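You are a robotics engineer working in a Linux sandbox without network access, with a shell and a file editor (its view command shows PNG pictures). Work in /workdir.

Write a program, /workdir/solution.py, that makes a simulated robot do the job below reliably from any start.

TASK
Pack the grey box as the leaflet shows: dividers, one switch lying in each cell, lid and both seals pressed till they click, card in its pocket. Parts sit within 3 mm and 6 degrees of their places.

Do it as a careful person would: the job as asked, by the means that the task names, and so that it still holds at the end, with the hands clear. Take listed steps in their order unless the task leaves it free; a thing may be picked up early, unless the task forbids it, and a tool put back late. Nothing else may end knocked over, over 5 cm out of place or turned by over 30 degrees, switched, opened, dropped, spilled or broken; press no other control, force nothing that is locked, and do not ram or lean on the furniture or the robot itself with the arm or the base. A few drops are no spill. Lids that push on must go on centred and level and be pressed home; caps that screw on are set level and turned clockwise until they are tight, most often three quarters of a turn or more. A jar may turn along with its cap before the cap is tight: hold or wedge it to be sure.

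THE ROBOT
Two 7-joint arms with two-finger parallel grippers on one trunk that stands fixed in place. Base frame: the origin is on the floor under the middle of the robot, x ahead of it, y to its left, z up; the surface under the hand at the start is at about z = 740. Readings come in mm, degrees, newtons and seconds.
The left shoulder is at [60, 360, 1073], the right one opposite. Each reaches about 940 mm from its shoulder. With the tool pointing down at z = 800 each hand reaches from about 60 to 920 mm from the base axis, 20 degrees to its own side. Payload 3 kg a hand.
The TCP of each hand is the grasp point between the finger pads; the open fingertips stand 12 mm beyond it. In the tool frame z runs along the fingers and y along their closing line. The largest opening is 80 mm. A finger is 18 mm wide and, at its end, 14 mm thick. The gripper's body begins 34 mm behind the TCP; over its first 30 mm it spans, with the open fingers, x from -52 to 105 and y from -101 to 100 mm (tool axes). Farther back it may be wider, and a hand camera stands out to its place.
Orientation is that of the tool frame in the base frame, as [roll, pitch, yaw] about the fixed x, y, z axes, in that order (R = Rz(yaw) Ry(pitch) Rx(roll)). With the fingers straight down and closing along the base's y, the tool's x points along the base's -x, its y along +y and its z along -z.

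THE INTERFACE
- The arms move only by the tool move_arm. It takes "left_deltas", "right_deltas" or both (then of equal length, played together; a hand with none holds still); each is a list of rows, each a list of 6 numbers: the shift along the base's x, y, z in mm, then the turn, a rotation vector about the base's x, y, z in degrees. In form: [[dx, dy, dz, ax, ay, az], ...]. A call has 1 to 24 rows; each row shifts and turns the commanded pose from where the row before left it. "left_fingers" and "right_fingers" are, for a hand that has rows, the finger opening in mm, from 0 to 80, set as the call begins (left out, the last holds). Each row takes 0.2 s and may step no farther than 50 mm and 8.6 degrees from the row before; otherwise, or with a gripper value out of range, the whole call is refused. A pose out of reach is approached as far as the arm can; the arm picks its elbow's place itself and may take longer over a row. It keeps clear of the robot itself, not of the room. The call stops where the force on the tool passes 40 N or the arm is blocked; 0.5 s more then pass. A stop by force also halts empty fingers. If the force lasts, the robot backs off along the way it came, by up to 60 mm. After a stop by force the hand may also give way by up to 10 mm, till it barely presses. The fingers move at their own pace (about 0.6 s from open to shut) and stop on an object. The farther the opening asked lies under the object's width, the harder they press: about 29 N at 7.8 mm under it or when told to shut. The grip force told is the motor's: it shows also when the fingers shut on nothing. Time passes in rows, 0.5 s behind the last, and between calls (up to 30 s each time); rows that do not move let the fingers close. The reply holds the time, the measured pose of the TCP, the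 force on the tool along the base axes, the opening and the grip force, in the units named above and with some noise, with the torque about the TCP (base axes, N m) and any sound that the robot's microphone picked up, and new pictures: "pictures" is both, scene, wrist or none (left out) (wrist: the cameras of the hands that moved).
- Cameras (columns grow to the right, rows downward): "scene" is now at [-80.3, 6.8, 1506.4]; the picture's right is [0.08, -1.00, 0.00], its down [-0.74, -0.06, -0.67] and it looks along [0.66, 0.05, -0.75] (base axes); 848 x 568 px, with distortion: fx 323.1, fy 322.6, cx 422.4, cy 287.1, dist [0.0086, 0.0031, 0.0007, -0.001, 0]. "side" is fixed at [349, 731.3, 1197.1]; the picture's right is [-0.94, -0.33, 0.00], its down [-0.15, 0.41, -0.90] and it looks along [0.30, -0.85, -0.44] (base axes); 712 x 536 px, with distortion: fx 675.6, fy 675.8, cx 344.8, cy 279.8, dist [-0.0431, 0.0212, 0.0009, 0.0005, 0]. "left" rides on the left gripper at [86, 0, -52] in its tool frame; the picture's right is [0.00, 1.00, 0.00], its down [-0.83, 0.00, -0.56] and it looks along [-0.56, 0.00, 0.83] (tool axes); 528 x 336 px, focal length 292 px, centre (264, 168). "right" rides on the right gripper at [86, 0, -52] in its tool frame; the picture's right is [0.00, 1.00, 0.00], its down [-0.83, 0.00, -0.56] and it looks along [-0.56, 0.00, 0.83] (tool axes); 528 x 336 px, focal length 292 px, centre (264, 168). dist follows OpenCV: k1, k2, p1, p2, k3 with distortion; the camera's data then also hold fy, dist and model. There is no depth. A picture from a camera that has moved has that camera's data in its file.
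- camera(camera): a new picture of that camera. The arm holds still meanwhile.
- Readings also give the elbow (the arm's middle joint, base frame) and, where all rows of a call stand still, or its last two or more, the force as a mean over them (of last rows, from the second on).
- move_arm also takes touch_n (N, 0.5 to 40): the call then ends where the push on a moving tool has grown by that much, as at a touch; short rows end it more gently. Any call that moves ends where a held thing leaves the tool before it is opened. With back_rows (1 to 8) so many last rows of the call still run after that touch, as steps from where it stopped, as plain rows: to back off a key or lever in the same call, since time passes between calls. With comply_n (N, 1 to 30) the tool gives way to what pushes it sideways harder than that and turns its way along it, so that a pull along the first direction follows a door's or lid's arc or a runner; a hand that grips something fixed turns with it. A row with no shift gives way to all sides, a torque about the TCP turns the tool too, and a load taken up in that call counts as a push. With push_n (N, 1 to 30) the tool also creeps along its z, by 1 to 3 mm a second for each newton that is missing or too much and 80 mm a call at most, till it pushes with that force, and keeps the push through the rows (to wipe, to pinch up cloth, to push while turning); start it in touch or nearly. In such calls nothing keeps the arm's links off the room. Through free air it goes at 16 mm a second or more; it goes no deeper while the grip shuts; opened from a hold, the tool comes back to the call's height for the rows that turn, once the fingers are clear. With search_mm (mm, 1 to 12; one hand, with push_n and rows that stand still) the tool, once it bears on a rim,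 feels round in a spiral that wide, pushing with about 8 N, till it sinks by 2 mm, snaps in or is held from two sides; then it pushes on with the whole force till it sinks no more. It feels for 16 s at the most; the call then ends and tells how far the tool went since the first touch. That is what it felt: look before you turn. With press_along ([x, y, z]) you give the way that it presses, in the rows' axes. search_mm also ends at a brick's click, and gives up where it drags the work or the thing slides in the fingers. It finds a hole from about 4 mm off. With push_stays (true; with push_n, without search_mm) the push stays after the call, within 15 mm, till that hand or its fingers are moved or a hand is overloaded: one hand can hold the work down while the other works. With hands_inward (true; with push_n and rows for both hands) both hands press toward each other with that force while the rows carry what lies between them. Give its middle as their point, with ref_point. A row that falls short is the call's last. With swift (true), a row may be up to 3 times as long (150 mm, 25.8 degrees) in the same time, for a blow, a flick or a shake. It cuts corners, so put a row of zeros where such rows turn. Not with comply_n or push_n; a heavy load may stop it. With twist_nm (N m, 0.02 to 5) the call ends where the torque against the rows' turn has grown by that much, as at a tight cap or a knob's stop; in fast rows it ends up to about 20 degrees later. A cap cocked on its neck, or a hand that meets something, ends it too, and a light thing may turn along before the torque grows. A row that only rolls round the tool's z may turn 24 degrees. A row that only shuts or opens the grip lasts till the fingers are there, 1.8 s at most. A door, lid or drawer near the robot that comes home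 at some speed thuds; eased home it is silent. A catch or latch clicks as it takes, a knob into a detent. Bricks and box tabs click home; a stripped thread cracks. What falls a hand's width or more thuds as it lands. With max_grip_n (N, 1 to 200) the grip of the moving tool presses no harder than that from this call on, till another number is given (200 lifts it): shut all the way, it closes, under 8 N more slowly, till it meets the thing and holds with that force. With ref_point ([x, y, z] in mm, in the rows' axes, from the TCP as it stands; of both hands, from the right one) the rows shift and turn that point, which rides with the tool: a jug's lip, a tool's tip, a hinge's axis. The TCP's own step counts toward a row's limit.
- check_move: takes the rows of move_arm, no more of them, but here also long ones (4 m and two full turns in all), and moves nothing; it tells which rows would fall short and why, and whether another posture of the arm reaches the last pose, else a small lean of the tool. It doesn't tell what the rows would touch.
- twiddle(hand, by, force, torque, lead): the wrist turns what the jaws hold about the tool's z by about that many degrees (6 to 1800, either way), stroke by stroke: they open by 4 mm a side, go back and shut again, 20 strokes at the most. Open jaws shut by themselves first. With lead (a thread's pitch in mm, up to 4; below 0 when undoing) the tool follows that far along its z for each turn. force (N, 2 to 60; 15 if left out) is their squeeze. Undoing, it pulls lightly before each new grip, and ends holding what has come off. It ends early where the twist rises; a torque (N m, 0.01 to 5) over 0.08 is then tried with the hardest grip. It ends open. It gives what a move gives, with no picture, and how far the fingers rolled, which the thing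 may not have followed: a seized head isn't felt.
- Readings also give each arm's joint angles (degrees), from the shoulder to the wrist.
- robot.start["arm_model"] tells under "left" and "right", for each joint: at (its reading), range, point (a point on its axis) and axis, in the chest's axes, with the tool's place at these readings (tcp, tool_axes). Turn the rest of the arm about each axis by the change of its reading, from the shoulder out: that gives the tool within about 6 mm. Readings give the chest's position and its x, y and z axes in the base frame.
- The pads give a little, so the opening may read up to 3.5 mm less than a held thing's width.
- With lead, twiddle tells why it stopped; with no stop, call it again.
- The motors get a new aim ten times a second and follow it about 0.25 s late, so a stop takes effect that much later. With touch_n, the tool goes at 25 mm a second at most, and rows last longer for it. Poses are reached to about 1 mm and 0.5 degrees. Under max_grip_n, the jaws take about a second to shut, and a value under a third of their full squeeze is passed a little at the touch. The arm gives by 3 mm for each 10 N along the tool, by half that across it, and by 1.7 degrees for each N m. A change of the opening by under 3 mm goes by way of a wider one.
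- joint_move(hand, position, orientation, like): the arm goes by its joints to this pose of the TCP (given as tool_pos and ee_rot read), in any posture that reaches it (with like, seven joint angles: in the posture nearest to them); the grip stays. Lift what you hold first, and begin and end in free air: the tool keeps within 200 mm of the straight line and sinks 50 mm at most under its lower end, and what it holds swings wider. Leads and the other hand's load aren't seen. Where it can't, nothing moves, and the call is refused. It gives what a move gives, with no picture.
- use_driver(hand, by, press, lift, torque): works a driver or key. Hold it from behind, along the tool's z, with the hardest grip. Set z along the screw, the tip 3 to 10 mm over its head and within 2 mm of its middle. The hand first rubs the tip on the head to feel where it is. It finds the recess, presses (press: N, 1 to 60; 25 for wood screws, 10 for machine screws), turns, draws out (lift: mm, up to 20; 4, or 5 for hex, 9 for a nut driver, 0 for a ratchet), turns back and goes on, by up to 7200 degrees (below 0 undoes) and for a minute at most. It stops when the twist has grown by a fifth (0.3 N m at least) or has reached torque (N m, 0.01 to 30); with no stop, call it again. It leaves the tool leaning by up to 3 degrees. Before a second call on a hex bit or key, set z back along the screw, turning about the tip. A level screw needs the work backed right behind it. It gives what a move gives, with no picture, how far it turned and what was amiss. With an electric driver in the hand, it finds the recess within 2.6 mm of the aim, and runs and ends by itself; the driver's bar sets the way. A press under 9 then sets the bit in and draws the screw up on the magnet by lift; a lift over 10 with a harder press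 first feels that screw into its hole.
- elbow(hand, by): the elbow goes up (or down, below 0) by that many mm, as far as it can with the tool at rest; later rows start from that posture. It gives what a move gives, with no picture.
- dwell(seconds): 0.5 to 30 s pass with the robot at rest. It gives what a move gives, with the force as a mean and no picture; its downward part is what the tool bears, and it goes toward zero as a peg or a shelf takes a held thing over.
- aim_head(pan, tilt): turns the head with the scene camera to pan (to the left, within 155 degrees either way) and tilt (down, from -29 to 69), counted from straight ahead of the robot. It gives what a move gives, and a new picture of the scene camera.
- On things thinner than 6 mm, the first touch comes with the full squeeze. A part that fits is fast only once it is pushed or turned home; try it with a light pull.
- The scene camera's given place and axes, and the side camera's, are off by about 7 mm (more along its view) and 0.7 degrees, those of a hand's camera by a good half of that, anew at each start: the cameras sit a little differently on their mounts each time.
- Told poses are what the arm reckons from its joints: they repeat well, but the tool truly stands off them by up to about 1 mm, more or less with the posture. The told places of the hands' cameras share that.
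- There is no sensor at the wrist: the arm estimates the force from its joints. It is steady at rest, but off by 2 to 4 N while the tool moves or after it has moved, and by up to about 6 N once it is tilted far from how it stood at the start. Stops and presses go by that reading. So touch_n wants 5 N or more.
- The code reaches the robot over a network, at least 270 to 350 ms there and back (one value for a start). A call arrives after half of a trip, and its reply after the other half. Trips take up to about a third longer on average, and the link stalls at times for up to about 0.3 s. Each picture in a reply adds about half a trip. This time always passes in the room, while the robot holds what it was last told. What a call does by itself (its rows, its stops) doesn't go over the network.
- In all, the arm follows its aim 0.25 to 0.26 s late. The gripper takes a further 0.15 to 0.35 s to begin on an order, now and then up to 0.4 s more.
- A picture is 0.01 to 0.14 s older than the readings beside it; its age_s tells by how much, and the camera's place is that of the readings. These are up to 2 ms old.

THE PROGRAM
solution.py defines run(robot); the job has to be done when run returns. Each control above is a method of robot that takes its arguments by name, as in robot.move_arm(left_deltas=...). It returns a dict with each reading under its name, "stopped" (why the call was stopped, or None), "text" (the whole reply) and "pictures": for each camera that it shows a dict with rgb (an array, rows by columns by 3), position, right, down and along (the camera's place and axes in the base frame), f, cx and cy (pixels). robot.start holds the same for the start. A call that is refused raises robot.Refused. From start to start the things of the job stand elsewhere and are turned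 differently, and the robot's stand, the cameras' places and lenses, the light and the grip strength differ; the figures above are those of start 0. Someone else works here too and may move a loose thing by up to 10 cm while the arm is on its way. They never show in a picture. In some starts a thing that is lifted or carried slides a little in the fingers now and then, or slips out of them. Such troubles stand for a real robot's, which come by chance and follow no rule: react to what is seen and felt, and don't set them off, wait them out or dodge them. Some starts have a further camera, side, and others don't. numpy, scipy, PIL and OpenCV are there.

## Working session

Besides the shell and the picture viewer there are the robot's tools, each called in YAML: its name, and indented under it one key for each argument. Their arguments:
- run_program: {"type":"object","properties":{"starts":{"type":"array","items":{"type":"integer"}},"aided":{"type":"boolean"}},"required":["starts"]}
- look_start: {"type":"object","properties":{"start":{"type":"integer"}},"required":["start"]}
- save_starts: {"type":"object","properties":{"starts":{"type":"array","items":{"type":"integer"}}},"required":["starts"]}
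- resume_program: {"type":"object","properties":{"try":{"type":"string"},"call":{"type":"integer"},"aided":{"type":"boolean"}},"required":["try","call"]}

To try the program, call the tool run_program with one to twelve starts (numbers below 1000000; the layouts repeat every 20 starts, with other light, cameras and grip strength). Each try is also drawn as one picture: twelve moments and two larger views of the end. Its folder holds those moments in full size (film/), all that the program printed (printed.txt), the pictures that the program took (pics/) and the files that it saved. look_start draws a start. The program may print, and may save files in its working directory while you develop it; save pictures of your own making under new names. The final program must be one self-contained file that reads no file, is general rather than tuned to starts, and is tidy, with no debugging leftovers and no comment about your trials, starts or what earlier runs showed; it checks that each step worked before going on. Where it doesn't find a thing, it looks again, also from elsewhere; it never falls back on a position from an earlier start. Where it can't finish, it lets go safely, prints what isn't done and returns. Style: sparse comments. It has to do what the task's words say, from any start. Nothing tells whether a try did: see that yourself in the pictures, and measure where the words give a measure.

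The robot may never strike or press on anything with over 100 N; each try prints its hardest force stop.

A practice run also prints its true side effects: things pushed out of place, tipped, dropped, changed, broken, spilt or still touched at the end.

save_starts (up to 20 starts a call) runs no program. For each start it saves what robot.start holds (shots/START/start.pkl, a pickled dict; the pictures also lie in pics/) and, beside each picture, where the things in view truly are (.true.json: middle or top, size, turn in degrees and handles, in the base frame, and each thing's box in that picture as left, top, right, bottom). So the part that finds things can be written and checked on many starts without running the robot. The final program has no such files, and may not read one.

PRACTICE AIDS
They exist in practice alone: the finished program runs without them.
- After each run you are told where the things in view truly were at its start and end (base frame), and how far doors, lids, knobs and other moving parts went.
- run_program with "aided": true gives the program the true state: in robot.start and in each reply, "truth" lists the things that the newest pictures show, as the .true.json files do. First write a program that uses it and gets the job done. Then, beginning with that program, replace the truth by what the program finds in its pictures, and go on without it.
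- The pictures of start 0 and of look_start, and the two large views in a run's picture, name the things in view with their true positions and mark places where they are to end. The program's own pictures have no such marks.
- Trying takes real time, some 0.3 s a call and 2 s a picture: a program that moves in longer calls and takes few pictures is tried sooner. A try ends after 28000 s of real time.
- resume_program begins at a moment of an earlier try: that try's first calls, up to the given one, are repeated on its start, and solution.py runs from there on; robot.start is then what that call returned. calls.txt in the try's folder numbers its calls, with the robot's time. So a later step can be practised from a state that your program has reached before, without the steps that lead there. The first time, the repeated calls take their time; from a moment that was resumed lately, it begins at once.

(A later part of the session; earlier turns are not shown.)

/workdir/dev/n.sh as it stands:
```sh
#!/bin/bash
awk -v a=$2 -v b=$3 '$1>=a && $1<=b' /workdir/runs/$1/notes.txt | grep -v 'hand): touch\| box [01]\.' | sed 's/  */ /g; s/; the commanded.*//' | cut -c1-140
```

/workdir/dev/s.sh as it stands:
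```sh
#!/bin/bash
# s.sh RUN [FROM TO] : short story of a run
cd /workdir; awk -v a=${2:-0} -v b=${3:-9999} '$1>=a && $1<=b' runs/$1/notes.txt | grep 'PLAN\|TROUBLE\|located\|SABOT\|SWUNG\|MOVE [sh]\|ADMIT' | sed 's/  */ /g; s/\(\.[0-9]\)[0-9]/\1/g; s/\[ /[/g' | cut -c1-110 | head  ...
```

```bash
cd /workdir; cat src/g_plan.py
```

```text
# ---------------------------------------------------------------- choosing a hand, a hold and a way

# goal is where the part is brought: a place in the box, or else a pose. hold is the other hand's in a handover.
Move = namedtuple('Move', 'cost how goal hold', defaults=[None])
Plan = namedtuple('Plan', 'cost arm hold move', defaults=[None])
AWKWARD, DETOUR, GRAB, HANDOVER, SHUFFLE = 12, 2, 6, 15, 45
STAND_OFF = 120


def cheapest(options):
    return sorted((option for option in options if option.cost < np.inf), key=lambda option: option.cost)


def gap_between(first, second):
    """How near two hands come to each other as they reach for the same part and leave it."""
    gaps = []
    for a, b in ((first, second), (second, first)):
        swept = np.vstack([hand_points(b.width + b.room) - (0, 0, back) for back in (0, 15, 45)])
        gaps.append(hand_shape(a.width).clearance(apply(inv(a.grasp) @ b.grasp, swept)).min())
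    return min(gaps)


class Planner:
    """Weighs the ways to bring a part to a slot: straight, by way of the table, or by way of the other hand."""

    def __init__(self, bench, part, slot, crowding):
        self.bench, self.part, self.kind, self.slot, self.crowding = bench, part, part.kind, slot, crowding
        self.known_stops, self.dice = {}, np.random.default_rng(len(part.tried))
        self.tried = Counter(itertools.chain(*part.tried))
        self.tried.subtract(dict.fromkeys(bench.arms, min(self.tried[arm] for arm in bench.arms)))

    def effort(self, arm, tool, opening=0):
        cost = arm.strain(tool) + (180 - tilt_of(tool)) / 12
        crowding = self.crowding(apply(tool, hand_points(opening))) if cost < np.inf else 0
        return cost + crowding if crowding < TOUCHING + 3 else np.inf

    def taking(self, arm, hold, pose):
        return hold.cost + self.effort(arm, pose @ hold.grasp, hold.width + hold.room)

    def takings(self, holds):
        return cheapest(Plan(self.taking(arm, hold, self.part.pose) + 2 * (self.tried[arm] + self.tried[id(hold)]), arm, hold)
                        for hold in holds for arm in self.bench.arms)

    def grabs(self):
        """Rough holds from above on whatever comes between the pads, if it neither tapers nor is met too askew."""
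        part, dice, holds = self.part, self.dice, []
        skin = apply(part.pose, part.shape.skin)
        for point, (yaw, roll, pitch, x) in zip(dice.choice(skin, 10000), dice.uniform(-1, 1, (10000, 4)) * (90, 12, 28, 5)):
            tool = upright(*point, yaw) @ turn(roll, pitch) @ shift(x, 0, 3 - TIP)
            local = apply(inv(tool), skin)
            inset = np.minimum(PAD - abs(local[:, 0]), TIP - local[:, 2])
            near, held = local[inset > -1.5, 1], local[inset > 2]
            if len(held) < 10 or np.ptp(near) - np.ptp(held[:, 1]) > 3.5 or local[:, 2].min() < -25:
                continue
            low, high = (held[side * held[:, 1] > np.max(side * held[:, 1]) - 0.8, ::2] for side in (-1, 1))
            skew = norm(low[:, None] - high).min() / (np.ptp(near) + 8)
            grasp, width = inv(part.pose) @ tool @ shift(y=(near.min() + near.max()) / 2), round(np.ptp(near))
            if skew < 0.7 and width < 75:
                holds += [Hold(grasp @ way, width, GRAB + 10 * skew + width / 30, 4, width) for way in ALONG_Y]
        return holds

    def packings(self, arm, hold):
        return cheapest(Move(self.effort(arm, self.bench.box @ place @ hold.grasp), 'pack', place)
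                        for place in self.slot.places)

    @cached_property
    def stopovers(self):
        """Upright poses on the table, each with the cost of packing the part from there."""
        lasts = [plan for arm in self.bench.arms for plan in cheapest(
            Plan(move.cost + hold.cost, arm, hold, move) for hold in self.kind.grasps for move in self.packings(arm, hold))[:2]]
        stops = []
        for (x, y, _), yaw in itertools.product(self.bench.clearings(self.part), range(0, 360, 30)):
            pose = shift(x, y, TABLE) @ turn(z=yaw + yaw_of(self.bench.box))
            cost = min((last.move.cost + self.taking(last.arm, last.hold, pose) for last in lasts), default=np.inf)
            cost += self.crowding(apply(raised(pose, 2), self.kind.footprint)) + norm((x, y) - self.part.middle[:2]) / 300
            stops.append(Move(cost + DETOUR, 'set down', pose))
        return [stop for stop in cheapest(stops) if stop.cost < 40]

    def stops(self, arm, hold):
        key = arm, hold.grasp.tobytes()
        if key not in self.known_stops:
            best = []
            for stop in self.stopovers if self.kind.stands and tilt_of(hold.grasp) > 128 else ():
                if best and stop.cost + 1 > best[0].cost:
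                    break
                effort = self.effort(arm, stop.goal @ hold.grasp, hold.width + 10)
                best = cheapest(best + [stop._replace(cost=stop.cost + effort)])[:1]
            self.known_stops[key] = best
        return self.known_stops[key]

    def meetings(self, arm, hold, second):
        """Poses at which both hands reach the part, each from its own side."""
        def cost(pose):
            return sum(max(self.effort(hand, pose @ held.grasp @ shift(z=-back)) for back in (0, STAND_OFF))
                       for hand, held in ((arm, hold), (self.bench.other(arm), second)))

        mine, theirs = hold.grasp[:3, 2], second.grasp[:3, 2]
        way = np.eye(4)
        way[:3, :3] = Rotation.align_vectors([(0, 0, -1), (0, -arm.sign, 0)], [
            unit(mine + theirs - 0.1 * hold.grasp[:3, 0]), unit(mine - theirs)])[0].as_matrix()
        poses = [(shift(x, 0, TABLE + 160) @ turn(z=yaw) @ way @ shift(*-self.part.shape.middle), abs(yaw) / 40)
                 for x in (440, 510, 580) for yaw in range(-60, 61, 20)]
        return cheapest(Move(cost(pose) + askew, 'hand over', pose, second) for pose, askew in poses)[:3]

    def handovers(self, arm, hold):
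        taker, moves = self.bench.other(arm), []
        for second in self.kind.holds:
            if tilt_of(second.grasp) < 128 or second.room < 10 or hold.grasp[:3, 2] @ second.grasp[:3, 2] > 0.3:
                continue
            gap = gap_between(hold, second)
            if gap > 3:
                cost = HANDOVER + second.cost + 10 * ramp(gap, 12, 3)
                ends = self.packings(taker, second) if self.kind.fits(second.grasp) else self.stops(taker, second)
                moves += [move._replace(cost=move.cost + cost + end.cost)
                          for end in ends[:1] for move in self.meetings(arm, hold, second)]
        return moves

    def shuffles(self, arm, hold):
        """Ways to lay the part, tilted as it is, where it has room to tip over."""
        part, lean, moves = self.part, lean_of(self.part.pose @ hold.grasp), []
        tilted = turn(*-lean * (norm(lean) > 45)) @ part.pose
        centred = shift(*-apply(tilted, part.shape.middle)[:2], -apply(tilted, part.shape.corners)[:, 2].min()) @ tilted
        for (x, y, room), yaw in itertools.product(self.bench.clearings(part), range(0, 360, 45)):
            pose = shift(x, y, TABLE) @ turn(z=yaw) @ centred
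            cost = self.effort(arm, raised(pose, 4) @ hold.grasp, 80) + 2 * self.crowding(apply(raised(pose, 2), part.shape.point))
            cost += 4 * ramp(room, 80, 20) + norm((x, y) - part.middle[:2]) / 200
            moves.append(Move(SHUFFLE + cost, 'set down', pose))
        return moves

    def moves(self, arm, hold, may_pack):
        """What a hand can do with the part in this hold, cheapest first."""
        moves = self.packings(arm, hold) if may_pack and self.kind.fits(hold.grasp) else []
        yield from (move for move in moves if move.cost < AWKWARD)
        moves = [move for move in moves if move.cost >= AWKWARD] + self.stops(arm, hold) + self.shuffles(arm, hold)
        yield from cheapest(moves + (self.handovers(arm, hold) if may_pack else []))[:12]

    def drags(self, goal):
        """Ways to drag the part to the goal, with the shut fingers pressed on its top."""
        part, plans = self.part, []
        way = [stepped(part.pose, share * step_between(part.pose, goal)) for share in np.linspace(0, 1, 5)]
        corners = apply(part.pose, part.shape.corners)
        top = shift(*corners[corners[:, 2] > corners[:, 2].max() - 1.5].mean(0)) @ turn(z=yaw_of(part.pose))
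        for arm, x, y, yaw in itertools.product(self.bench.arms, (0, -5, 5), (0, -10, 10), range(0, 360, 30)):
            grasp = inv(part.pose) @ top @ upright(0, 0, 12.5, yaw) @ shift(x, y)
            cost = max(self.effort(arm, pose @ grasp, 1) for pose in way)
            cost += abs(wrap(yaw - 90, 180)) / 25 + (3 * abs(x) + abs(y)) / 5 + (arm is not self.bench.measured_by)
            plans.append(Plan(cost, arm, Hold(grasp, 0), Move(cost, 'drag', goal)))
        return cheapest(plans)[:4]

    @cached_property
    def corrections(self):
        """Drags for a switch that lies in the cell, but not quite in its place."""
        goal = self.bench.box @ self.slot.places[0]
        near = np.all(abs(step_between(goal, self.part.pose)) < (15, 15, 3, 13, 13, 35))
        return self.drags(goal) if near and self.kind is DOOR_SWITCH else []

    def freeings(self, holds, worth):
        """Drags to where it would cost less than worth to take the part by one of the holds."""
        def unhindered(step):
            shares = np.arange(1, 0.1, -12 / norm(step[:2]))
            return all(self.crowding(apply(raised(stepped(part.pose, share * step), 2), core)) < TOUCHING for share in shares)

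        def rated(step):
            goal = stepped(part.pose, step)
            costs = [hold.cost + self.crowding(apply(goal @ hold.grasp, hand_points(hold.width + hold.room))) for hold in holds]
            return Move(min(costs + [TOUCHING]) + norm(step) / 15, 'drag', goal)

        part = self.part
        core = 0.93 * part.shape.point + 0.07 * part.shape.middle
        holds = [hold for hold in holds if tilt_of(part.pose @ hold.grasp) > 150]
        steps = self.dice.normal(size=(5000, 6)) * (18, 18, 0, 0, 0, 18)
        steps = steps[norm(steps / (3, 3, 1, 1, 1, 12)) > 1]
        moves = cheapest(map(rated, [*itertools.islice(filter(unhindered, steps), 250)] or steps[:10] / 3))
        return cheapest(plan._replace(cost=move.cost + plan.cost / 2) for move in moves[:10] + moves[10:60:5]
                        if move.cost < worth for plan in self.drags(move.goal))

    @cached_property
    def direct(self):
        return self.corrections or cheapest(plan._replace(cost=plan.cost + move.cost, move=move)
                                            for plan in self.takings(self.kind.grasps)
                                            for move in self.packings(plan.arm, plan.hold)[:1])

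    def plans(self):
        """Ways to go about the part, best first, each with the move that would follow.

        A part that is hard to take is dragged first; the more often that was done, the sooner the fingers try anyway.
        """
        yield from (plan for plan in self.direct[:6] if plan.cost < AWKWARD or self.corrections)
        plans, takings = [plan for plan in self.direct if plan.cost >= AWKWARD], self.takings(self.kind.holds)
        grabs = self.grabs()
        roughest = self.takings(grabs)[:3]
        easiest = min([plan.cost for plan in takings + roughest], default=np.inf)
        worth = easiest - 5 - 10 * (self.kind is PUSH_SEAL) + 4 * len(self.part.tried) - 8 * self.tried['drag']
        if worth > 7:
            narrow = sorted(grabs, key=lambda hold: hold.cost + hold.width / 3)[:120:4]
            yield from self.freeings(self.kind.holds + narrow, worth)[:20]
        for rank, plan in [*enumerate(takings[:60]), *enumerate(roughest)]:
            moves = self.stops(plan.arm, plan.hold) + (self.shuffles(plan.arm, plan.hold) if rank < 2 else [])
            if rank < 12 and tilt_of(self.part.pose) > 20 and plan.hold.give < 3:
                moves += self.handovers(plan.arm, plan.hold)
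            plans += [plan._replace(cost=plan.cost + move.cost, move=move) for move in cheapest(moves)[:1]]
        yield from cheapest(plans)[:20]
```

```bash
cd /workdir; cat src/h_task.py
```

```text
# ---------------------------------------------------------------- the job

class Packer:
    def __init__(self, robot):
        self.arms = [Arm(robot, 'left'), Arm(robot, 'right')]
        self.bench = Bench(self.arms)
        self.part = self.slot = None
        self.audited = False

    def todo(self):
        return [slot for slot in LEAFLET if not any(part.slot is slot for part in self.bench.parts)]

    def work(self):
        self.bench.survey()
        tries, trouble = Counter(), Trouble('a part does not stay in its place')
        while self.todo() and tries[len(self.todo())] < 30:
            kind = self.todo()[0].kind
            tries[len(self.todo())] += 1
            try:
                if self.part:
                    self.recover()
                elif not self.bench.loose(kind) and not self.bench.seek(kind):
                    trouble = Trouble(f'a {kind.name} is missing')
                    break
                elif kind is BOX_LID and not self.audited:
                    self.audit()
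                else:
                    self.advance()
            except Trouble as latest:
                trouble = latest
                note('TROUBLE', trouble)  # dev
        if self.todo():
            raise trouble

    def choose(self):
        """The planner for the easiest of the parts that are due, once all of their kind are shared out to slots."""
        bench, due = self.bench, self.todo()[0]
        parts = bench.loose(due.kind)
        crowdings = [bench.crowding(part) for part in parts]
        planners = np.array([[Planner(bench, part, slot, crowding) for part, crowding in zip(parts, crowdings)]
                             for slot in self.todo()[:len(parts)] if slot.kind is due.kind])
        costs = np.array([[min([plan.cost for plan in p.direct] + [AWKWARD + 5]) for p in row] for row in planners])
        costs = costs * [[1 + 0.2 * (row[0].slot.step == due.step)] for row in planners]
        pairs = [pair for pair in zip(*linear_sum_assignment(costs)) if planners[pair].slot.step == due.step]
        settled = {p.part for p in planners.flat if p.corrections}
        strays = [p for p in planners.flat if bench.over_box(p.part) and p.part not in settled and p.slot.step == due.step]
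        return min(strays, key=lambda p: norm(p.part.middle - (bench.box @ p.slot.places[0])[:3, 3]),
                   default=planners[min(pairs, key=lambda pair: costs[pair])])

    def advance(self):
        """Packs one part of the leaflet's present step, or brings it into a better place."""
        planner = self.choose()
        part, self.part, self.slot, self.audited = planner.part, planner.part, planner.slot, False
        for plan in planner.plans():
            note('PLAN', part.kind.name, plan.move.how, plan.cost, plan.arm.side, six_of(part.pose)[[0, 1, 5]], six_of(plan.move.goal)[[0, 1, 5]], 'hold', plan.hold.width, yaw_of(plan.hold.grasp @ DOWN).round(), norm(lean_of(part.pose @ plan.hold.grasp)).round())  # dev
            self.bench.use(plan.arm)
            start, end = part.pose @ plan.hold.grasp, self.goal_of(plan.move) @ plan.hold.grasp
            if plan.arm.reaches(start @ shift(z=-70), start, raised(start, 60), raised(end, 60), end):
                if self.bench.measured_by is not plan.arm and not self.bench.over_box(part):
                    self.bench.measure_box(plan.arm)
                if plan.move.how == 'drag':
                    self.drag(plan.arm, part, plan.hold.grasp, plan.move.goal)
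                    return
                self.pick(plan.arm, part, plan.hold)
                self.bring(part, may_pack=plan.move.how != 'set down')
                self.part = None
                return
        raise Trouble(f'a {part.kind.name} is out of reach')

    def goal_of(self, move):
        return self.bench.box @ move.goal if move.how == 'pack' else move.goal

    def within_reach(self, arm, part, move):
        """For a handover the part is brought there first, since the other arm's way depends on this one."""
        tool = self.goal_of(move) @ part.grasp
        if not arm.reaches(*arm.way(tool, 90), tool @ shift(z=-STAND_OFF if move.hold else 0)):
            return False
        if not move.hold:
            return True
        arm.go(*self.bench.route(arm, tool), pace=30)
        taker, second = self.bench.other(arm), move.goal @ move.hold.grasp
        return taker.reaches(*taker.way(second @ shift(z=-STAND_OFF), 200), second)

    def bring(self, part, may_pack=True):
        """Goes on with a held part, as it now sits in the fingers, until the hands are empty."""
        for _ in range(6):
            arm = next((arm for arm in self.arms if arm.load), None)
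            if not arm:
                return
            self.bench.use(arm)
            planner = Planner(self.bench, part, self.slot, self.bench.crowding(part))
            moves = planner.moves(arm, Hold(part.grasp, part.width), may_pack)
            move = next((move for move in moves if self.within_reach(arm, part, move)), None)
            if not move:
                break
            note('MOVE', move.how, move.cost, arm.side, six_of(move.goal))  # dev
            {'pack': self.pack, 'set down': self.set_down, 'hand over': self.hand_over}[move.how](arm, part, move)
        raise Trouble(f'no way was found for a {part.kind.name}')

    def recover(self):
        self.bring(self.part, may_pack=False)
        self.find_again(self.part)

    def find_again(self, part):
        self.part, self.bench.parts = part, [other for other in self.bench.parts if other is not part]
        found, self.part = self.bench.seek(part.kind, part.pose), None
        if found:
            found.tried, found.corrections = part.tried, part.corrections
            self.admit(found)

    def admit(self, part):
        """Counts a part as packed if it lies well within the tolerance of a free place."""
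        part.slot = None
        share = min((0.6 if part.kind is DOOR_SWITCH else 0.75) + 0.1 * part.corrections, 1)
        for slot in self.todo():
            for place in slot.places if slot.kind is part.kind and not part.kind.presses else ():
                off = step_between(*(pose @ shift(*part.shape.middle) for pose in (self.bench.box @ place, part.pose)))
                if norm(off) < 15: note('ADMIT', part.kind.name, six_of(inv(self.bench.box @ place) @ part.pose))  # dev
                if max(norm(off[:3] / (3, 3, 5)), norm(off[3:] / 6)) < share:
                    part.slot, part.place = slot, place
                    return
        part.corrections += self.bench.over_box(part)

    def audit(self):
        """A last look at the switches before the lid hides them."""
        bench = self.bench
        views = bench.circle(*bench.box[:2, 3])
        if not bench.track_box(views):
            bench.measure_box(views[0].arm)
            return
        self.audited = True
        for part in [part for part in bench.parts if part.slot and part.kind is DOOR_SWITCH]:
            self.check(views, part)

    def drag(self, arm, part, grasp, goal):
        start = part.pose @ grasp
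        step = step_between(start, goal @ grasp) * (1, 1, 0, 0, 0, 1)
        arm.go(*self.bench.route(arm, raised(start, 45)), fingers=0, rest=2)
        part.tried.append((arm, 'drag'))
        touched = arm.feel(raised(start, 9)) or arm.feel(raised(start, -5), force=5, pace=2)
        if touched and (arm.pose - start)[2, 3] < 7.5:
            pressed = raised(arm.aim, -1.4)
            arm.go(pressed, stepped(pressed, step), pace=2, rest=2)
            part.pose = stepped(start, step) @ inv(grasp)
        arm.go(raised(arm.aim, 4), raised(arm.aim, 45), pace=10)

    def pick(self, arm, part, hold):
        bench = self.bench
        lookout = part.pose @ hold.grasp @ shift(z=-70)
        if hold.width <= 3:
            lookout = min((upright(*part.middle + (0, 0, 85), arm.twist(lookout)[0] + aside) for aside in (70, -70)), key=arm.strain)
        view = arm.look(*bench.route(arm, raised(lookout, max(0, TABLE + 90 - lookout[2, 3]))), fingers=80)
        if bench.over_box(part):
            bench.track_box([view], 1.5)
        if not bench.track([view], part):
            raise Trouble(f'a {part.kind.name} is not where it was')
        bench.chart(view)
        part.tried.append((arm, id(hold)))
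        self.seize(arm, part, hold)
        part.tried.clear()
        if bench.over_box(part):
            self.draw_out(arm, 40)
        else:
            arm.go(raised(arm.aim, 20), pace=7)

    def draw_out(self, arm, height):
        """Lifts a part out of the box. If the box comes along, it is set down again."""
        start = arm.aim
        if self.bench.track_box([arm.look(raised(start, height), pace=7)], 4, adopt=False):
            return
        arm.feel(start)
        with suppress(Trouble):
            self.unwedge(arm, arm.load)
        arm.release(4)
        arm.go(arm.aim @ shift(z=-70), pace=20)
        raise Trouble('a part is wedged in the box')

    def unwedge(self, arm, part):
        """While the other hand holds the box by a lug, turns the part the way that makes it narrower across the box."""
        box, helper = self.bench.box, self.bench.other(arm)
        end = np.sign(box[1, 0]) * helper.sign
        tool = min((box @ shift(110 * end, 0, 31) @ turn(y=30 * end) @ way @ DOWN for way in ALONG_Y), key=helper.strain)
        way = helper.way(tool @ shift(z=-70), 150)
        if helper.reaches(*way, tool):
            helper.go(*way, fingers=42)
            if not helper.feel(tool) and helper.grip(0) > 20:
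                corners = sorted(apply(part.pose, part.shape.corners), key=lambda corner: corner @ box[:3, 1])
                axis = unit(np.cross(box[:3, 1], corners[-1] - corners[0]))
                arm.go(stepped(arm.aim, np.r_[0, 0, 8, 12 * axis]), pace=1)
            helper.grip(42)
            helper.go(way[-1], pace=20)

    def seize(self, arm, part, hold):
        tool = part.pose @ hold.grasp
        arm.go(tool @ shift(z=-70), tool @ shift(z=-45), fingers=hold.width + hold.room, rest=2)
        if not (arm.feel(tool @ shift(z=-15)) or arm.feel(tool)) or norm(step_between(tool, arm.pose)[:3]) < 2.5:
            if part.kind.racked and hold.width > 3:
                arm.feel(tool @ shift(z=6), force=5, pace=2)
            opening = arm.grip(0, 8 if part.kind is KANBAN and hold.width > 3 else 200)
            note('   grip', opening, arm.force)  # dev
            if max(hold.width - hold.give, 0.3) < opening < hold.width + 1.5:
                along_pads = six_of(inv(tool) @ arm.pose) * (1, 0, 1, 0, 1, 0)
                part.grasp, part.width, arm.load = hold.grasp @ nudge(along_pads), hold.width, part
                return
            arm.grip(max(opening + 4, hold.width + hold.room))
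        arm.go(arm.aim @ shift(z=-70), pace=20)
        raise Trouble(f'the fingers missed a {part.kind.name}')

    def measure(self, view, part):
        """Finds how a part sits in the fingers, between which it may have slid or swung."""
        def fitted(pitch, spread):
            pads = view.tool @ shift(z=6)
            return Fit([view], part.shape, pads @ turn(y=pitch) @ shift(z=-6) @ inv(part.grasp), spread, frame=pads)

        slide = {PUSH_SEAL: 0.4, KANBAN: 2.5}.get(part.kind, 1)
        fit = fitted(0, (slide, 0.5, 0.3, 0.3, 0.15 if part.kind.racked else 1, 0.3))
        note('held', part.kind.name, fit.support, fit.count, fit.x, view.opening, fit=fit)  # dev
        swung = [fitted(pitch, (1.5 * slide, 0.5, 3, 0.3, 8, 0.3)) for pitch in (0, 15, -15, 30, -30)]
        fit = max([fit] + [f for f in swung if f.support > fit.support + 0.15], key=lambda f: f.evidence)
        if fit in swung: note('  SWUNG', fit.support, fit.count, six_of(inv(view.tool) @ fit.pose @ part.grasp), fit=fit)  # dev
        part.pose, part.grasp = fit.pose, inv(fit.pose) @ view.tool

    def carry(self, arm, part, pose):
        view = arm.look(*self.bench.route(arm, pose @ part.grasp), pace=30)
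        self.measure(view, part)
        return view

    def lower(self, arm, part, goal, stages):
        for x, y, height in stages:
            if arm.feel(raised(goal @ shift(x, y) @ part.grasp, height)):
                break

    def set_down(self, arm, part, move):
        self.carry(arm, part, raised(move.goal, 55))
        self.lower(arm, part, move.goal, descent(25, 10, -1.5))
        if part.kind.racked and tilt_of(move.goal) < 1:
            arm.press(12)
        arm.release()
        arm.go(arm.aim @ shift(z=-45), pace=15)

    def hand_over(self, arm, part, move):
        """The taking hand looks at the part from two sides before it grips."""
        self.carry(arm, part, move.goal)
        taker, tool = self.bench.other(arm), part.pose @ move.hold.grasp
        aside = min((tool @ shift(z=-STAND_OFF) @ turn(z=roll) for roll in (60, -60)), key=taker.strain)
        views = [taker.look(*taker.way(aside, 200), fingers=80), taker.look(tool @ shift(z=-STAND_OFF), tool @ shift(z=-90))]
        for spread in ((2.5, 2.5, 2.5, 8, 8, 8), (1, 1, 1, 3, 3, 3)):
            fit = Fit(views, part.shape, part.pose, spread, [(hand_shape(part.width), arm.pose)])
            note('offered', fit.support, fit.count, fit.x, fit=fit)  # dev
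            part.pose = fit.pose if fit.support > 0.6 else part.pose
        taker.grip(move.hold.width + move.hold.room)
        self.seize(taker, part, move.hold)
        arm.release()
        arm.go(arm.aim @ shift(z=-STAND_OFF), pace=25)
        self.bench.measure_box(taker)

    def insert(self, arm, part, goal):
        """Lowers a part into its seat; tells whether it got there."""
        def gap():
            return (arm.pose - goal @ part.grasp)[2, 3]

        self.lower(arm, part, goal, part.kind.stages)
        note('   gap', gap())  # dev
        if part.kind in DIVIDERS and gap() < 14:
            arm.press(12)
        if part.kind in (BOX_LID, KANBAN) and 2 < gap() < 14:
            arm.press(7)
        if gap() < {PUSH_SEAL: 7.5, DOOR_SWITCH: 6}.get(part.kind, 3):
            return True
        self.draw_out(arm, part.kind.hover - gap())
        if part.kind in DIVIDERS:
            raise Trouble('a divider may have swung in the fingers, where the camera sees only its edge')
        return False

    def snap(self, arm, goal):
        """Presses on a seal with the shut fingers, since they would meet the lid first if they held it."""
        top = goal[:3, 3] + (0, 0, SEAL.corners[:, 2].max())
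        arm.go(shift(*top - arm.aim[:3, 3] + (0, 0, 9)) @ arm.aim @ shift(z=-12), fingers=0, rest=3)
        if not arm.click(PUSH_SEAL.presses):
            arm.go(raised(arm.aim, 35), pace=15)
            raise Trouble('a seal did not click')

    def pack(self, arm, part, move):
        bench, kind, place = self.bench, part.kind, move.goal
        seat = place @ self.slot.lean
        offsets = np.array([(0, 0), (0, 0), (0.9, 0.4), (-0.9, -0.4), (0.9, -0.4), (-0.9, 0.4)])
        for attempt, offset in enumerate(offsets * (3 if kind is PUSH_SEAL else 1)):
            view = self.carry(arm, part, shift(-110 * (kind is BOX_LID), 0, kind.hover) @ bench.box @ seat)
            if not kind.fits(part.grasp):
                return
            arm.clicked = False
            if bench.track_box([view], 0.8, adopt=kind is not DOOR_SWITCH):
                if kind is BOX_LID:
                    arm.go(raised(bench.box @ seat @ part.grasp, kind.hover), pace=30)
                if self.insert(arm, part, shift(*arm.aim[:2, :2] @ offset) @ bench.box @ seat):
                    break
            if kind is DOOR_SWITCH and not attempt and bench.inspect(kind, (bench.box @ place)[:2, 3]):
                raise Trouble('a stray switch is in the way')
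            if kind is not BOX_LID:
                bench.measure_box(arm)
        else:
            bench.measured_by = None
            raise Trouble(f'a {kind.name} does not go in')
        if kind is BOX_LID and not arm.click(kind.presses):
            raise Trouble('the lid did not click')
        arm.release(3.4 if kind is DOOR_SWITCH else 8)
        arm.go(arm.aim @ shift(z=-16), pace=8)
        if kind is PUSH_SEAL:
            self.snap(arm, bench.box @ place)
        part.slot, part.place, self.part = self.slot, place, None
        arm.go(raised(arm.aim, 30), pace=15)
        view = bench.measure_box(arm)
        note('DONE', kind.name)  # dev
        if not kind.presses:
            self.check([view], part)

    def check(self, views, part):
        if self.bench.track(views, part):
            self.admit(part)
        else:
            self.find_again(part)

    def finish(self):
        with suppress(Trouble):
            self.bring(self.part, may_pack=False)
        for arm in self.arms:
            with suppress(Trouble):
                if arm.load:
                    arm.feel(raised(arm.aim, arm.table - arm.aim[2, 3]))
                    arm.release()
                self.bench.park(arm)


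def run(robot):
    packer = Packer(robot)
    try:
        packer.work()
    except (Trouble, robot.Refused) as trouble:
        steps = dict.fromkeys(slot.step for slot in packer.todo())
        print(f'Stopped: {trouble}. Not done: {", ".join(steps)}.')
    packer.finish()
```

```bash
cd /workdir; dev/s.sh 054_start55 480 800 60; dev/n.sh 054_start55 510 560 | head -40
```

```text
493 PLAN seal pack 2.0 right [649.3 -259.7 -0.0] [110. 0. 60.] hold 13.2 0.0 0.0
515 PLAN seal pack 3.5 right [746.3 -77.3 0.1] [-110. 0. 90.] hold 13.2 0.0 0.0
523 TROUBLE the fingers missed a seal
526 located seal 1.3 0.9 [6.7 115.7 6.7 -46.5 -90.2 78.2]
526 PLAN seal hand over 34.6 right [728.8 -42.9 -49.5] [510. -9.0 -84.5] hold 4.6 -0.0 1.0
531 TROUBLE the fingers missed a seal
534 located seal 1 0.9 [6.5 115.7 7.1 19.6 -89.3 18.3]
534 PLAN seal hand over 38.6 right [728.8 -42.9 -49.4] [510. -9.0 -84.5] hold 4.6 -0.0 1.0
539 TROUBLE the fingers missed a seal
542 located seal 1 0.9 [6.5 115.7 7.0 19.5 -89.2 18.4]
542 PLAN seal hand over 41.7 left [728.8 -43.0 -49.5] [585.4 5.6 47.0] hold 4.6 0.0 1.0
550 TROUBLE the fingers missed a seal
554 located seal 1 0.8 [6.8 115.7 7.5 19.2 -88.9 18.3]
554 PLAN seal drag 2.0 right [729.1 -43.3 -49.7] [728.8 -50.2 -51.6] hold 0 90.0 0.0
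564 located seal 1 0.9 [7.1 114.7 7.2 20.2 -89.4 18.8]
564 PLAN seal hand over 42.6 right [727.9 -43.6 -48.9 ] [510. -9.0 -84.5] hold 4.6 -0.0 1.0
570 TROUBLE the fingers missed a seal
573 located seal 1 0.9 [7.1 114.7 7.1 20.3 -89.2 19.2]
573 PLAN seal drag 1.4 right [727.8 -43.5 -48.7] [732.4 -45.4 -48.5] hold 0 90.0 0.0
582 located seal 1 0.8 [7.3 114.0 6.8 20.4 -89.2 19.6]
582 PLAN seal hand over 43.5 left [727.0 -44.1 -48.4] [585.4 5.6 47.0] hold 4.6 0.0 1.0
591 TROUBLE the fingers missed a seal
595 located seal 1 0.9 [7.4 114.0 6.9 20.9 -89. 19.9]
595 PLAN seal drag 2.1 right [727.2 -43.9 -48.1] [728.7 -36.4 -48.0] hold 0 90.0 0.0
605 located seal 1 0.9 [8.1 112.4 6.6 21.5 -88.6 21.2]
605 PLAN seal hand over 45.6 left [725.4 -44.7 -47.3] [585.4 5.6 47.0] hold 4.6 0.0 1.0
613 TROUBLE the fingers missed a seal
617 located seal 1 0.9 [8.3 112.3 7.0 21.7 -88.8 20.5]
617 PLAN seal drag 1.9 right [725.6 -45. -47.4] [730.3 -47.2 -44.4] hold 0 90.0 0.0
627 located seal 1 0.9 [7.7 113.5 6.3 23.4 -89.1 22.4]
627 PLAN seal hand over 47.4 left [726.6 -44.2 -45.5] [585.4 5.6 47.0] hold 4.6 0.0 1.0
635 TROUBLE the fingers missed a seal
639 located seal 1 0.9 [7.8 113.7 6.6 23.3 -88.5 22.2]
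639 PLAN seal drag 2.0 right [726.9 -44.3 -45.8] [720.2 -44.8 -41.5] hold 0 90.0 0.0
649 located seal 1 0.9 [8.6 111.5 6.8 25.2 -87.9 25.0]
649 PLAN seal hand over 48.3 right [724.7 -45.3 -43.6] [510. -9.0 -84.5] hold 4.6 -0.0 1.0
659 MOVE hand over 31.2 right [510. -9.0 891.4 -36.3 -36.3 -84.5]
660 SWUNG 0.6 21 [-1.6 -0.0 0.2 0. 14.9 -0. ]
674 SWUNG 0.8 39 [-1.6 0.0 -2.4 -0.0 13.5 0. ]
682 SABOTAGE seal [-46.9 -20.4 100.9]
685 TROUBLE a part slipped out of the fingers
512 !! {'heard': 'snap'}
512 press 7 [ 616.1 -150.1 802.5] [-2.4 -0.4 8.5] True
513 press 4 [ 616.2 -150.1 802.6] [-0.8 -0.3 4. ] True
515 box 3.00 0.91 727 [ 0.17 0.07 -0.14 0.03 -0.02 0.16]
515 DONE seal
515 PLAN seal pack 3.51 right [746.35 -77.32 0.12] [-110. 0. 90.] hold 13.20 0.00 0.00
517 track seal 0.86 58 [-0.22 -0.2 -0.25 -0.01 -0.11 0.03]
521 grip 0.00 [-1.2 1.6 -0.6]
523 TROUBLE the fingers missed a seal
526 locate [(1.36, 0.96, 232), (1.35, 0.96, 231), (1.34, 0.96, 233), (1.33, 0.95, 233)]
526 located seal 1.36 0.96 [ 6.73 115.75 6.72 -46.55 -90.2 78.24]
526 PLAN seal hand over 34.67 right [728.85 -42.98 -49.52] [510. -9.07 -84.58] hold 4.60 -0.00 1.00
528 track seal 0.99 80 [ 0.21 -0.07 -0.24 -0. 0.07 0.2 ]
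530 feel True [ 0.2 0.41 3.29 0.55 -0.17 0.14] [ 0.4 1. -1.4]
531 TROUBLE the fingers missed a seal
534 box 3.00 0.91 1011 [ 0. -0.16 -0.2 0.04 0.01 -0.02]
534 located seal 1 0.92 [ 6.53 115.79 7.14 19.68 -89.32 18.35]
534 PLAN seal hand over 38.68 right [728.88 -42.98 -49.49] [510. -9.07 -84.58] hold 4.60 -0.00 1.00
536 track seal 0.99 79 [ 0.23 -0.04 -0.26 -0.01 0.06 0.1 ]
538 feel True [ 1.41 -0.01 3.4 0.84 -0.36 0.04] [-1.6 -0.5 -0.4]
539 TROUBLE the fingers missed a seal
542 box 3.00 0.91 1011 [ 0.02 -0.07 0.05 0.04 0.02 0. ]
542 located seal 1 0.93 [ 6.54 115.77 7.06 19.56 -89.27 18.47]
542 PLAN seal hand over 41.72 left [728.88 -43.06 -49.51] [585.44 5.65 47.07] hold 4.60 0.00 1.00
545 box 3.00 0.86 727 [ 0.33 -0.06 0.04 0.02 0. -0.22]
546 track seal 0.81 67 [ 0.54 -0.22 -0.31 0. -0.01 0.32]
549 feel True [-0.53 -0.95 14.07 -0.13 -0.29 0.1 ] [ 0.2 -0.2 -1.4]
550 TROUBLE the fingers missed a seal
554 box 3.00 0.85 1004 [-0.1 -0. 0.15 0. -0.03 0.24]
554 located seal 1 0.86 [ 6.82 115.75 7.51 19.24 -88.95 18.38]
554 PLAN seal drag 2.07 right [729.1 -43.35 -49.79] [728.82 -50.23 -51.68] hold 0 90.00 0.00
556 box 3.00 0.91 727 [-0.32 0.36 -0.29 0.02 -0.03 -0. ]
559 feel True [ 0.49 -0.01 4.13 -0.19 -0.53 0.23] [ 0.1 1.7 -0.1]
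```

```bash
cd /workdir; dev/s.sh 054_start45 0 900 70; cat dev/p1.py; cat dev/sab.py; cat dev/tr.py
```

```text
15 PLAN short divider pack 2.1 left [517.1 -46.4 -89.7] [-32.1 0. 90. ] hold 3 0.0 0.0
40 ADMIT short divider [-0.0 -0.2 0.0 0.1 0. 0. ]
40 PLAN short divider pack 3.1 right [483.1 -46.6 -89.7] [32.1 0. -90. ] hold 3 180.0 0.0
67 ADMIT short divider [0.3 -0.1 -0.4 0.1 -0.0 -0.0]
67 PLAN long divider pack 2.3 left [551.1 -46.3 -89.7] [0. 0. 0.] hold 3 0.0 0.0
90 TROUBLE a divider may have swung in the fingers, where the camera sees only its edge
91 MOVE set down 5.5 left [575. 105. 740. 0. 0. -86.5]
101 located long divider 1 0.9 [-61.3 -91.1 0.3 -0.2 -0.1 0.4 ]
101 PLAN long divider pack 2.1 left [575.9 99.3 -86.0] [0. 0. 0.] hold 3 0.0 0.0
111 SABOTAGE long divider [-57.2 -67.5 61.3]
114 TROUBLE a part slipped out of the fingers
117 located long divider 1.1 0.9 [-59.2 -81.3 2.7 87.7 -5.6 -4.0]
117 PLAN long divider drag 4.1 left [590.4 93.2 -69.8] [585.3 94.1 -75.2 ] hold 0 90.0 0.0
126 located long divider 1 0.8 [-61.1 -87.2 3.5 89.4 -11.0 -9.3]
126 PLAN long divider hand over 29.6 right [584.6 94.3 -73.8] [509.2 -11.3 -164.7] hold 32 180.0 1.0
139 MOVE hand over 25.4 right [509.2 -11.3 888.7 -5.9 -68.1 -164.5]
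171 ADMIT long divider [0. 0.0 0.2 0.0 -0. 0.0]
171 PLAN switch pack 2.2 left [619.7 296.9 -6.0] [-64.3 28.2 0. ] hold 7.4 0.0 0.0
181 SABOTAGE switch [-80.1 22.2 64.6]
184 TROUBLE a part slipped out of the fingers
187 located switch 0.9 0.6 [-57.1 23.6 3.4 1.9 -0.0 -27.4]
187 PLAN switch pack 2.4 left [648.8 218.4 6.0] [0. 28.2 0. ] hold 7.4 0.0 0.0
197 SABOTAGE switch [-81.7 8.1 71.7]
200 TROUBLE a part slipped out of the fingers
242 PLAN switch pack 3.3 left [662.3 355.3 -176.9] [0. 28.2 0. ] hold 7.4 0.0 0.0
262 ADMIT switch [0.0 3.5 -0.0 0.0 0.0 -0.6]
262 PLAN switch drag 1.2 left [708.5 45.7 -84.9] [705.0 45.4 -84.3] hold 0 90.0 0.0
271 located switch 0.9 0.7 [0.3 28.8 3.8 0.8 -0.3 0.3]
271 ADMIT switch [0.3 0.4 -0.1 0. 0. 0.3]
271 PLAN switch drag 5.2 left [694.6 102.1 -111.6] [698.8 109.5 -84.3] hold 0 90.0 0.0
315 PLAN switch pack 12.6 right [803.0 -71.6 36.7] [64.3 28.2 0. ] hold 7.4 0.0 10.0
334 ADMIT switch [-1.0 -0.2 -0.3 -0.0 0.0 0.1]
334 PLAN switch set down 7.8 left [744.2 232.3 110.8] [650. 255. -144.0] hold 7.4 180.0 0.0
345 MOVE set down 5.5 left [650. 255. 740. -0. -0. -144.3]
351 PLAN switch pack 2.2 left [649.6 255.9 -144.4] [-64.3 28.2 0. ] hold 7.4 0.0 0.0
370 SABOTAGE switch [-53.0 9.6 81.3]
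373 TROUBLE a part slipped out of the fingers
416 PLAN switch set down 8.5 left [803.3 342.1 156.3] [625. 305. -144.1] hold 7.4 180.0 0.0
426 MOVE set down 5.7 left [650. 280. 740. -0. -0. -144.3]
432 PLAN switch pack 2.2 left [649.2 280.1 -144.8 ] [-64.3 28.2 0. ] hold 7.4 0.0 0.0
477 TROUBLE a switch does not go in
478 MOVE set down 5.8 left [600. 180. 740. -0. -0. -144.3]
487 located switch 1 0.8 [-144.3 -63.3 -0.4 0.6 -0.2 -60.2]
487 PLAN switch pack 2.1 left [599.7 180.0 -144.5] [-64.3 28.2 0. ] hold 7.4 0.0 0.0
496 TROUBLE the fingers missed a switch
499 located switch 1.1 0.8 [-160.4 29.4 -0.1 1.3 0.2 -59.7]
499 PLAN switch pack 5.9 left [690.3 205.0 -144.0] [-64.3 28.2 0. ] hold 7.4 0.0 10.0
524 SWUNG 0.7 147 [0.2 0.0 0.8 0.2 -4.0 -0.1]
543 TROUBLE a switch does not go in
544 MOVE set down 6.6 left [600. 180. 740. -0. -0. -144.3]
553 located switch 1 0.8 [-144.2 -63.6 -0.0 0.4 -0.4 -59.5 ]
553 PLAN switch pack 2.1 left [599.4 180. -143.8] [-64.3 28.2 0. ] hold 7.4 0.0 0.0
563 SWUNG 0.4 129 [5.2 -0.2 4.4 0.0 -36.3 -0.2]
564 MOVE set down 8.4 left [600. 180. 740. -0. -0. -144.3]
570 PLAN switch pack 2.2 left [599.6 179.1 -144.1] [-64.3 28.2 0. ] hold 7.4 0.0 0.0
572 TROUBLE a switch is not where it was
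575 located switch 1 0.8 [-148.6 -55.7 -0.3 0.7 -0.2 -59.2]
575 PLAN switch pack 2.1 left [606.9 185.2 -143.6 ] [-64.3 28.2 0. ] hold 7.4 0.0 0.0
SEED = 2; NEAR = 70; MAXCALLS = 1300
DROPS = {'switch': 3, 'seal': 1, 'card': 1, 'lid': 1, 'short divider': 1, 'long divider': 1}
CHANCE = {'switch': .4, 'short divider': .3, 'long divider': .35, 'lid': .5, 'seal': .5, 'card': .7}


# ---- development only: drops parts to practise the recoveries
_carry = Packer.carry; _S = {}
def _dropping(self, arm, part, pose):
    if not _S:
        _S['dice'] = np.random.default_rng(int(abs(sum(LOG[0][2]['pictures']['scene']['position'])) * 100) + SEED); _S['left'] = dict(DROPS)
    dice = _S['dice']; name = part.kind.name
    to_box = norm((pose - self.bench.box)[:2, 3]) < 125 and pose[2, 3] < TABLE + 90
    if _S['left'].get(name) and to_box and norm(step_between(arm.aim, pose @ part.grasp)[:3]) > 40 and dice.random() < CHANCE.get(name, 1):
        _S['left'][name] -= 1
        way = self.bench.route(arm, pose @ part.grasp)
        poses = [p for a, b in zip([arm.aim] + way, way) for p in arm.path(a, b, 30)[1:]]
        near = [k for k, p in enumerate(poses) if norm((p - poses[-1])[:2, 3]) < NEAR]
        k = max(1, dice.choice(near)); swing = turn(y=dice.uniform(-20, 20))
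        arm.go(*poses[:k], pace=30); arm.go(raised(arm.aim, 4) @ swing)
        note('SABOTAGE', name, six_of(inv(self.bench.box) @ part.pose)[:3])
        arm.load = None
        arm.go(*[raised(p, 4) @ swing for p in poses[k:k + 3]], pace=30, fingers=arm.opening + 8, rest=2)
        arm.load = part
        arm.go(raised(arm.aim, 15)); arm.grip(0)
    return _carry(self, arm, part, pose)
Packer.carry = _dropping
# tr.py run from to name : per-call truth of things
import sys,pickle,numpy as np
L=pickle.load(open(f'/workdir/runs/{sys.argv[1]}/log.pkl','rb'))[0]
for i in range(int(sys.argv[2]),min(len(L),int(sys.argv[3])+1)):
    n,k,o=L[i]; s=[x for x in('left','right') if x+'_deltas' in k]
    if n!='move_arm': continue
    s=s[0]; print(i,o['time_s'],o[s+'_tool_pos'],'F',o[s+'_wrist_force'][2],'o',o[s+'_opening'],o.get('heard',''),*[f"{[int(c) for c in t['centre']]} t{t['tilt']} {t['foot_top_z']}" for t in o.get('truth',[]) if sys.argv[4] in t['name'] and np.hypot(*(np.array(t['centre'][:2])-o[s+'_tool_pos'][:2]))<60])
```

```bash
cd /workdir/dev; cat show.py; python3 show.py 054_start55 1 3 517 524 525 526 528 546; python3 tr.py 054_start55 517 531 seal; ls ../runs/054_start55 ../runs/054_start55/film; tail -30 ../runs/054_start55/printed.txt | cut -c1-200
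```

```text
# show.py run scale cols call...   draws logged fits
from off import *
d=sys.argv[1]; k=float(sys.argv[2]); cols=int(sys.argv[3]); LOG,FITS,arms,V,idx=loadrun(d); ims=[]
calls=[]
for a in sys.argv[4:]:
    if '-' in a: lo,hi=map(int,a.split('-')); calls+=[i for i in idx if lo<=i<=hi]
    else: calls.append(int(a))
for i in calls:
    v=V[i]; F=[f for f in FITS if f[0]==i and f[1]]
    if F: v.arm.mount=F[-1][3]
    ims.append(draw(v,[(globals().get(f[1],BOX),f[2]) for f in F],k))
mont(ims,'/workdir/pics/a.png',cols)
517 1291.0 [745.8, -77.8, 837.2] F -1.6 o 79.5  [746, -78, 752] t0 [740.0, 765.0]
518 1293.4 [745.6, -77.7, 812.4] F -2.1 o 23.2  [723, -32, 747] t90 [738.0, 756.0]
519 1295.4 [745.9, -77.2, 782.4] F -0.1 o 23.2  [723, -32, 747] t90 [738.0, 756.0]
520 1297.0 [745.5, -77.4, 766.1] F -0.9 o 23.2  [723, -32, 747] t90 [738.0, 756.0]
521 1298.2 [745.5, -77.4, 766.3] F -0.6 o 0.0  [723, -32, 747] t90 [738.0, 756.0]
522 1299.8 [745.5, -77.4, 766.3] F -0.8 o 23.0  [723, -32, 747] t90 [738.0, 756.0]
523 1301.6 [745.5, -77.7, 836.5] F -3.1 o 23.0  [723, -32, 747] t90 [738.0, 756.0]
524 1303.8 [727.3, -77.7, 878.7] F -0.3 o 80.1  [723, -32, 747] t90 [738.0, 756.0]
525 1307.4 [741.8, -95.2, 878.1] F -1.9 o 80.1 
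526 1311.1 [762.5, -86.7, 878.5] F -0.8 o 80.1 
528 1340.9 [728.9, -41.4, 830.3] F -0.8 o 80.1  [723, -32, 747] t90 [738.0, 756.0]
529 1342.8 [728.6, -41.3, 799.5] F -0.7 o 14.3  [723, -32, 747] t90 [738.0, 756.0]
530 1345.0 [728.5, -41.3, 772.9] F -1.4 o 14.3  [723, -32, 747] t90 [738.0, 756.0]
531 1346.6 [728.0, -40.6, 843.8] F -1.1 o 14.3  [723, -32, 747] t90 [738.0, 756.0]
../runs/054_start55:
calls.txt
film
film.png
log.pkl
notes.txt
pics
printed.txt
solution.py
states.pkl

../runs/054_start55/film:
00_0s.png
01_80s.png
02_137s.png
03_222s.png
04_340s.png
05_527s.png
06_740s.png
07_1040s.png
08_1280s.png
09_1583s.png
10_1863s.png
11_2294s.png
Stopped: a seal is missing. Not done: the seals, the card.
30 a part slipped out of the fingers; 250 a part slipped out of the fingers; 293 a part slipped out of the fingers; 344 a part slipped out of the fingers; 366 a switch is not where it was; 459 a part 
cpu 494 s, calls 752
```

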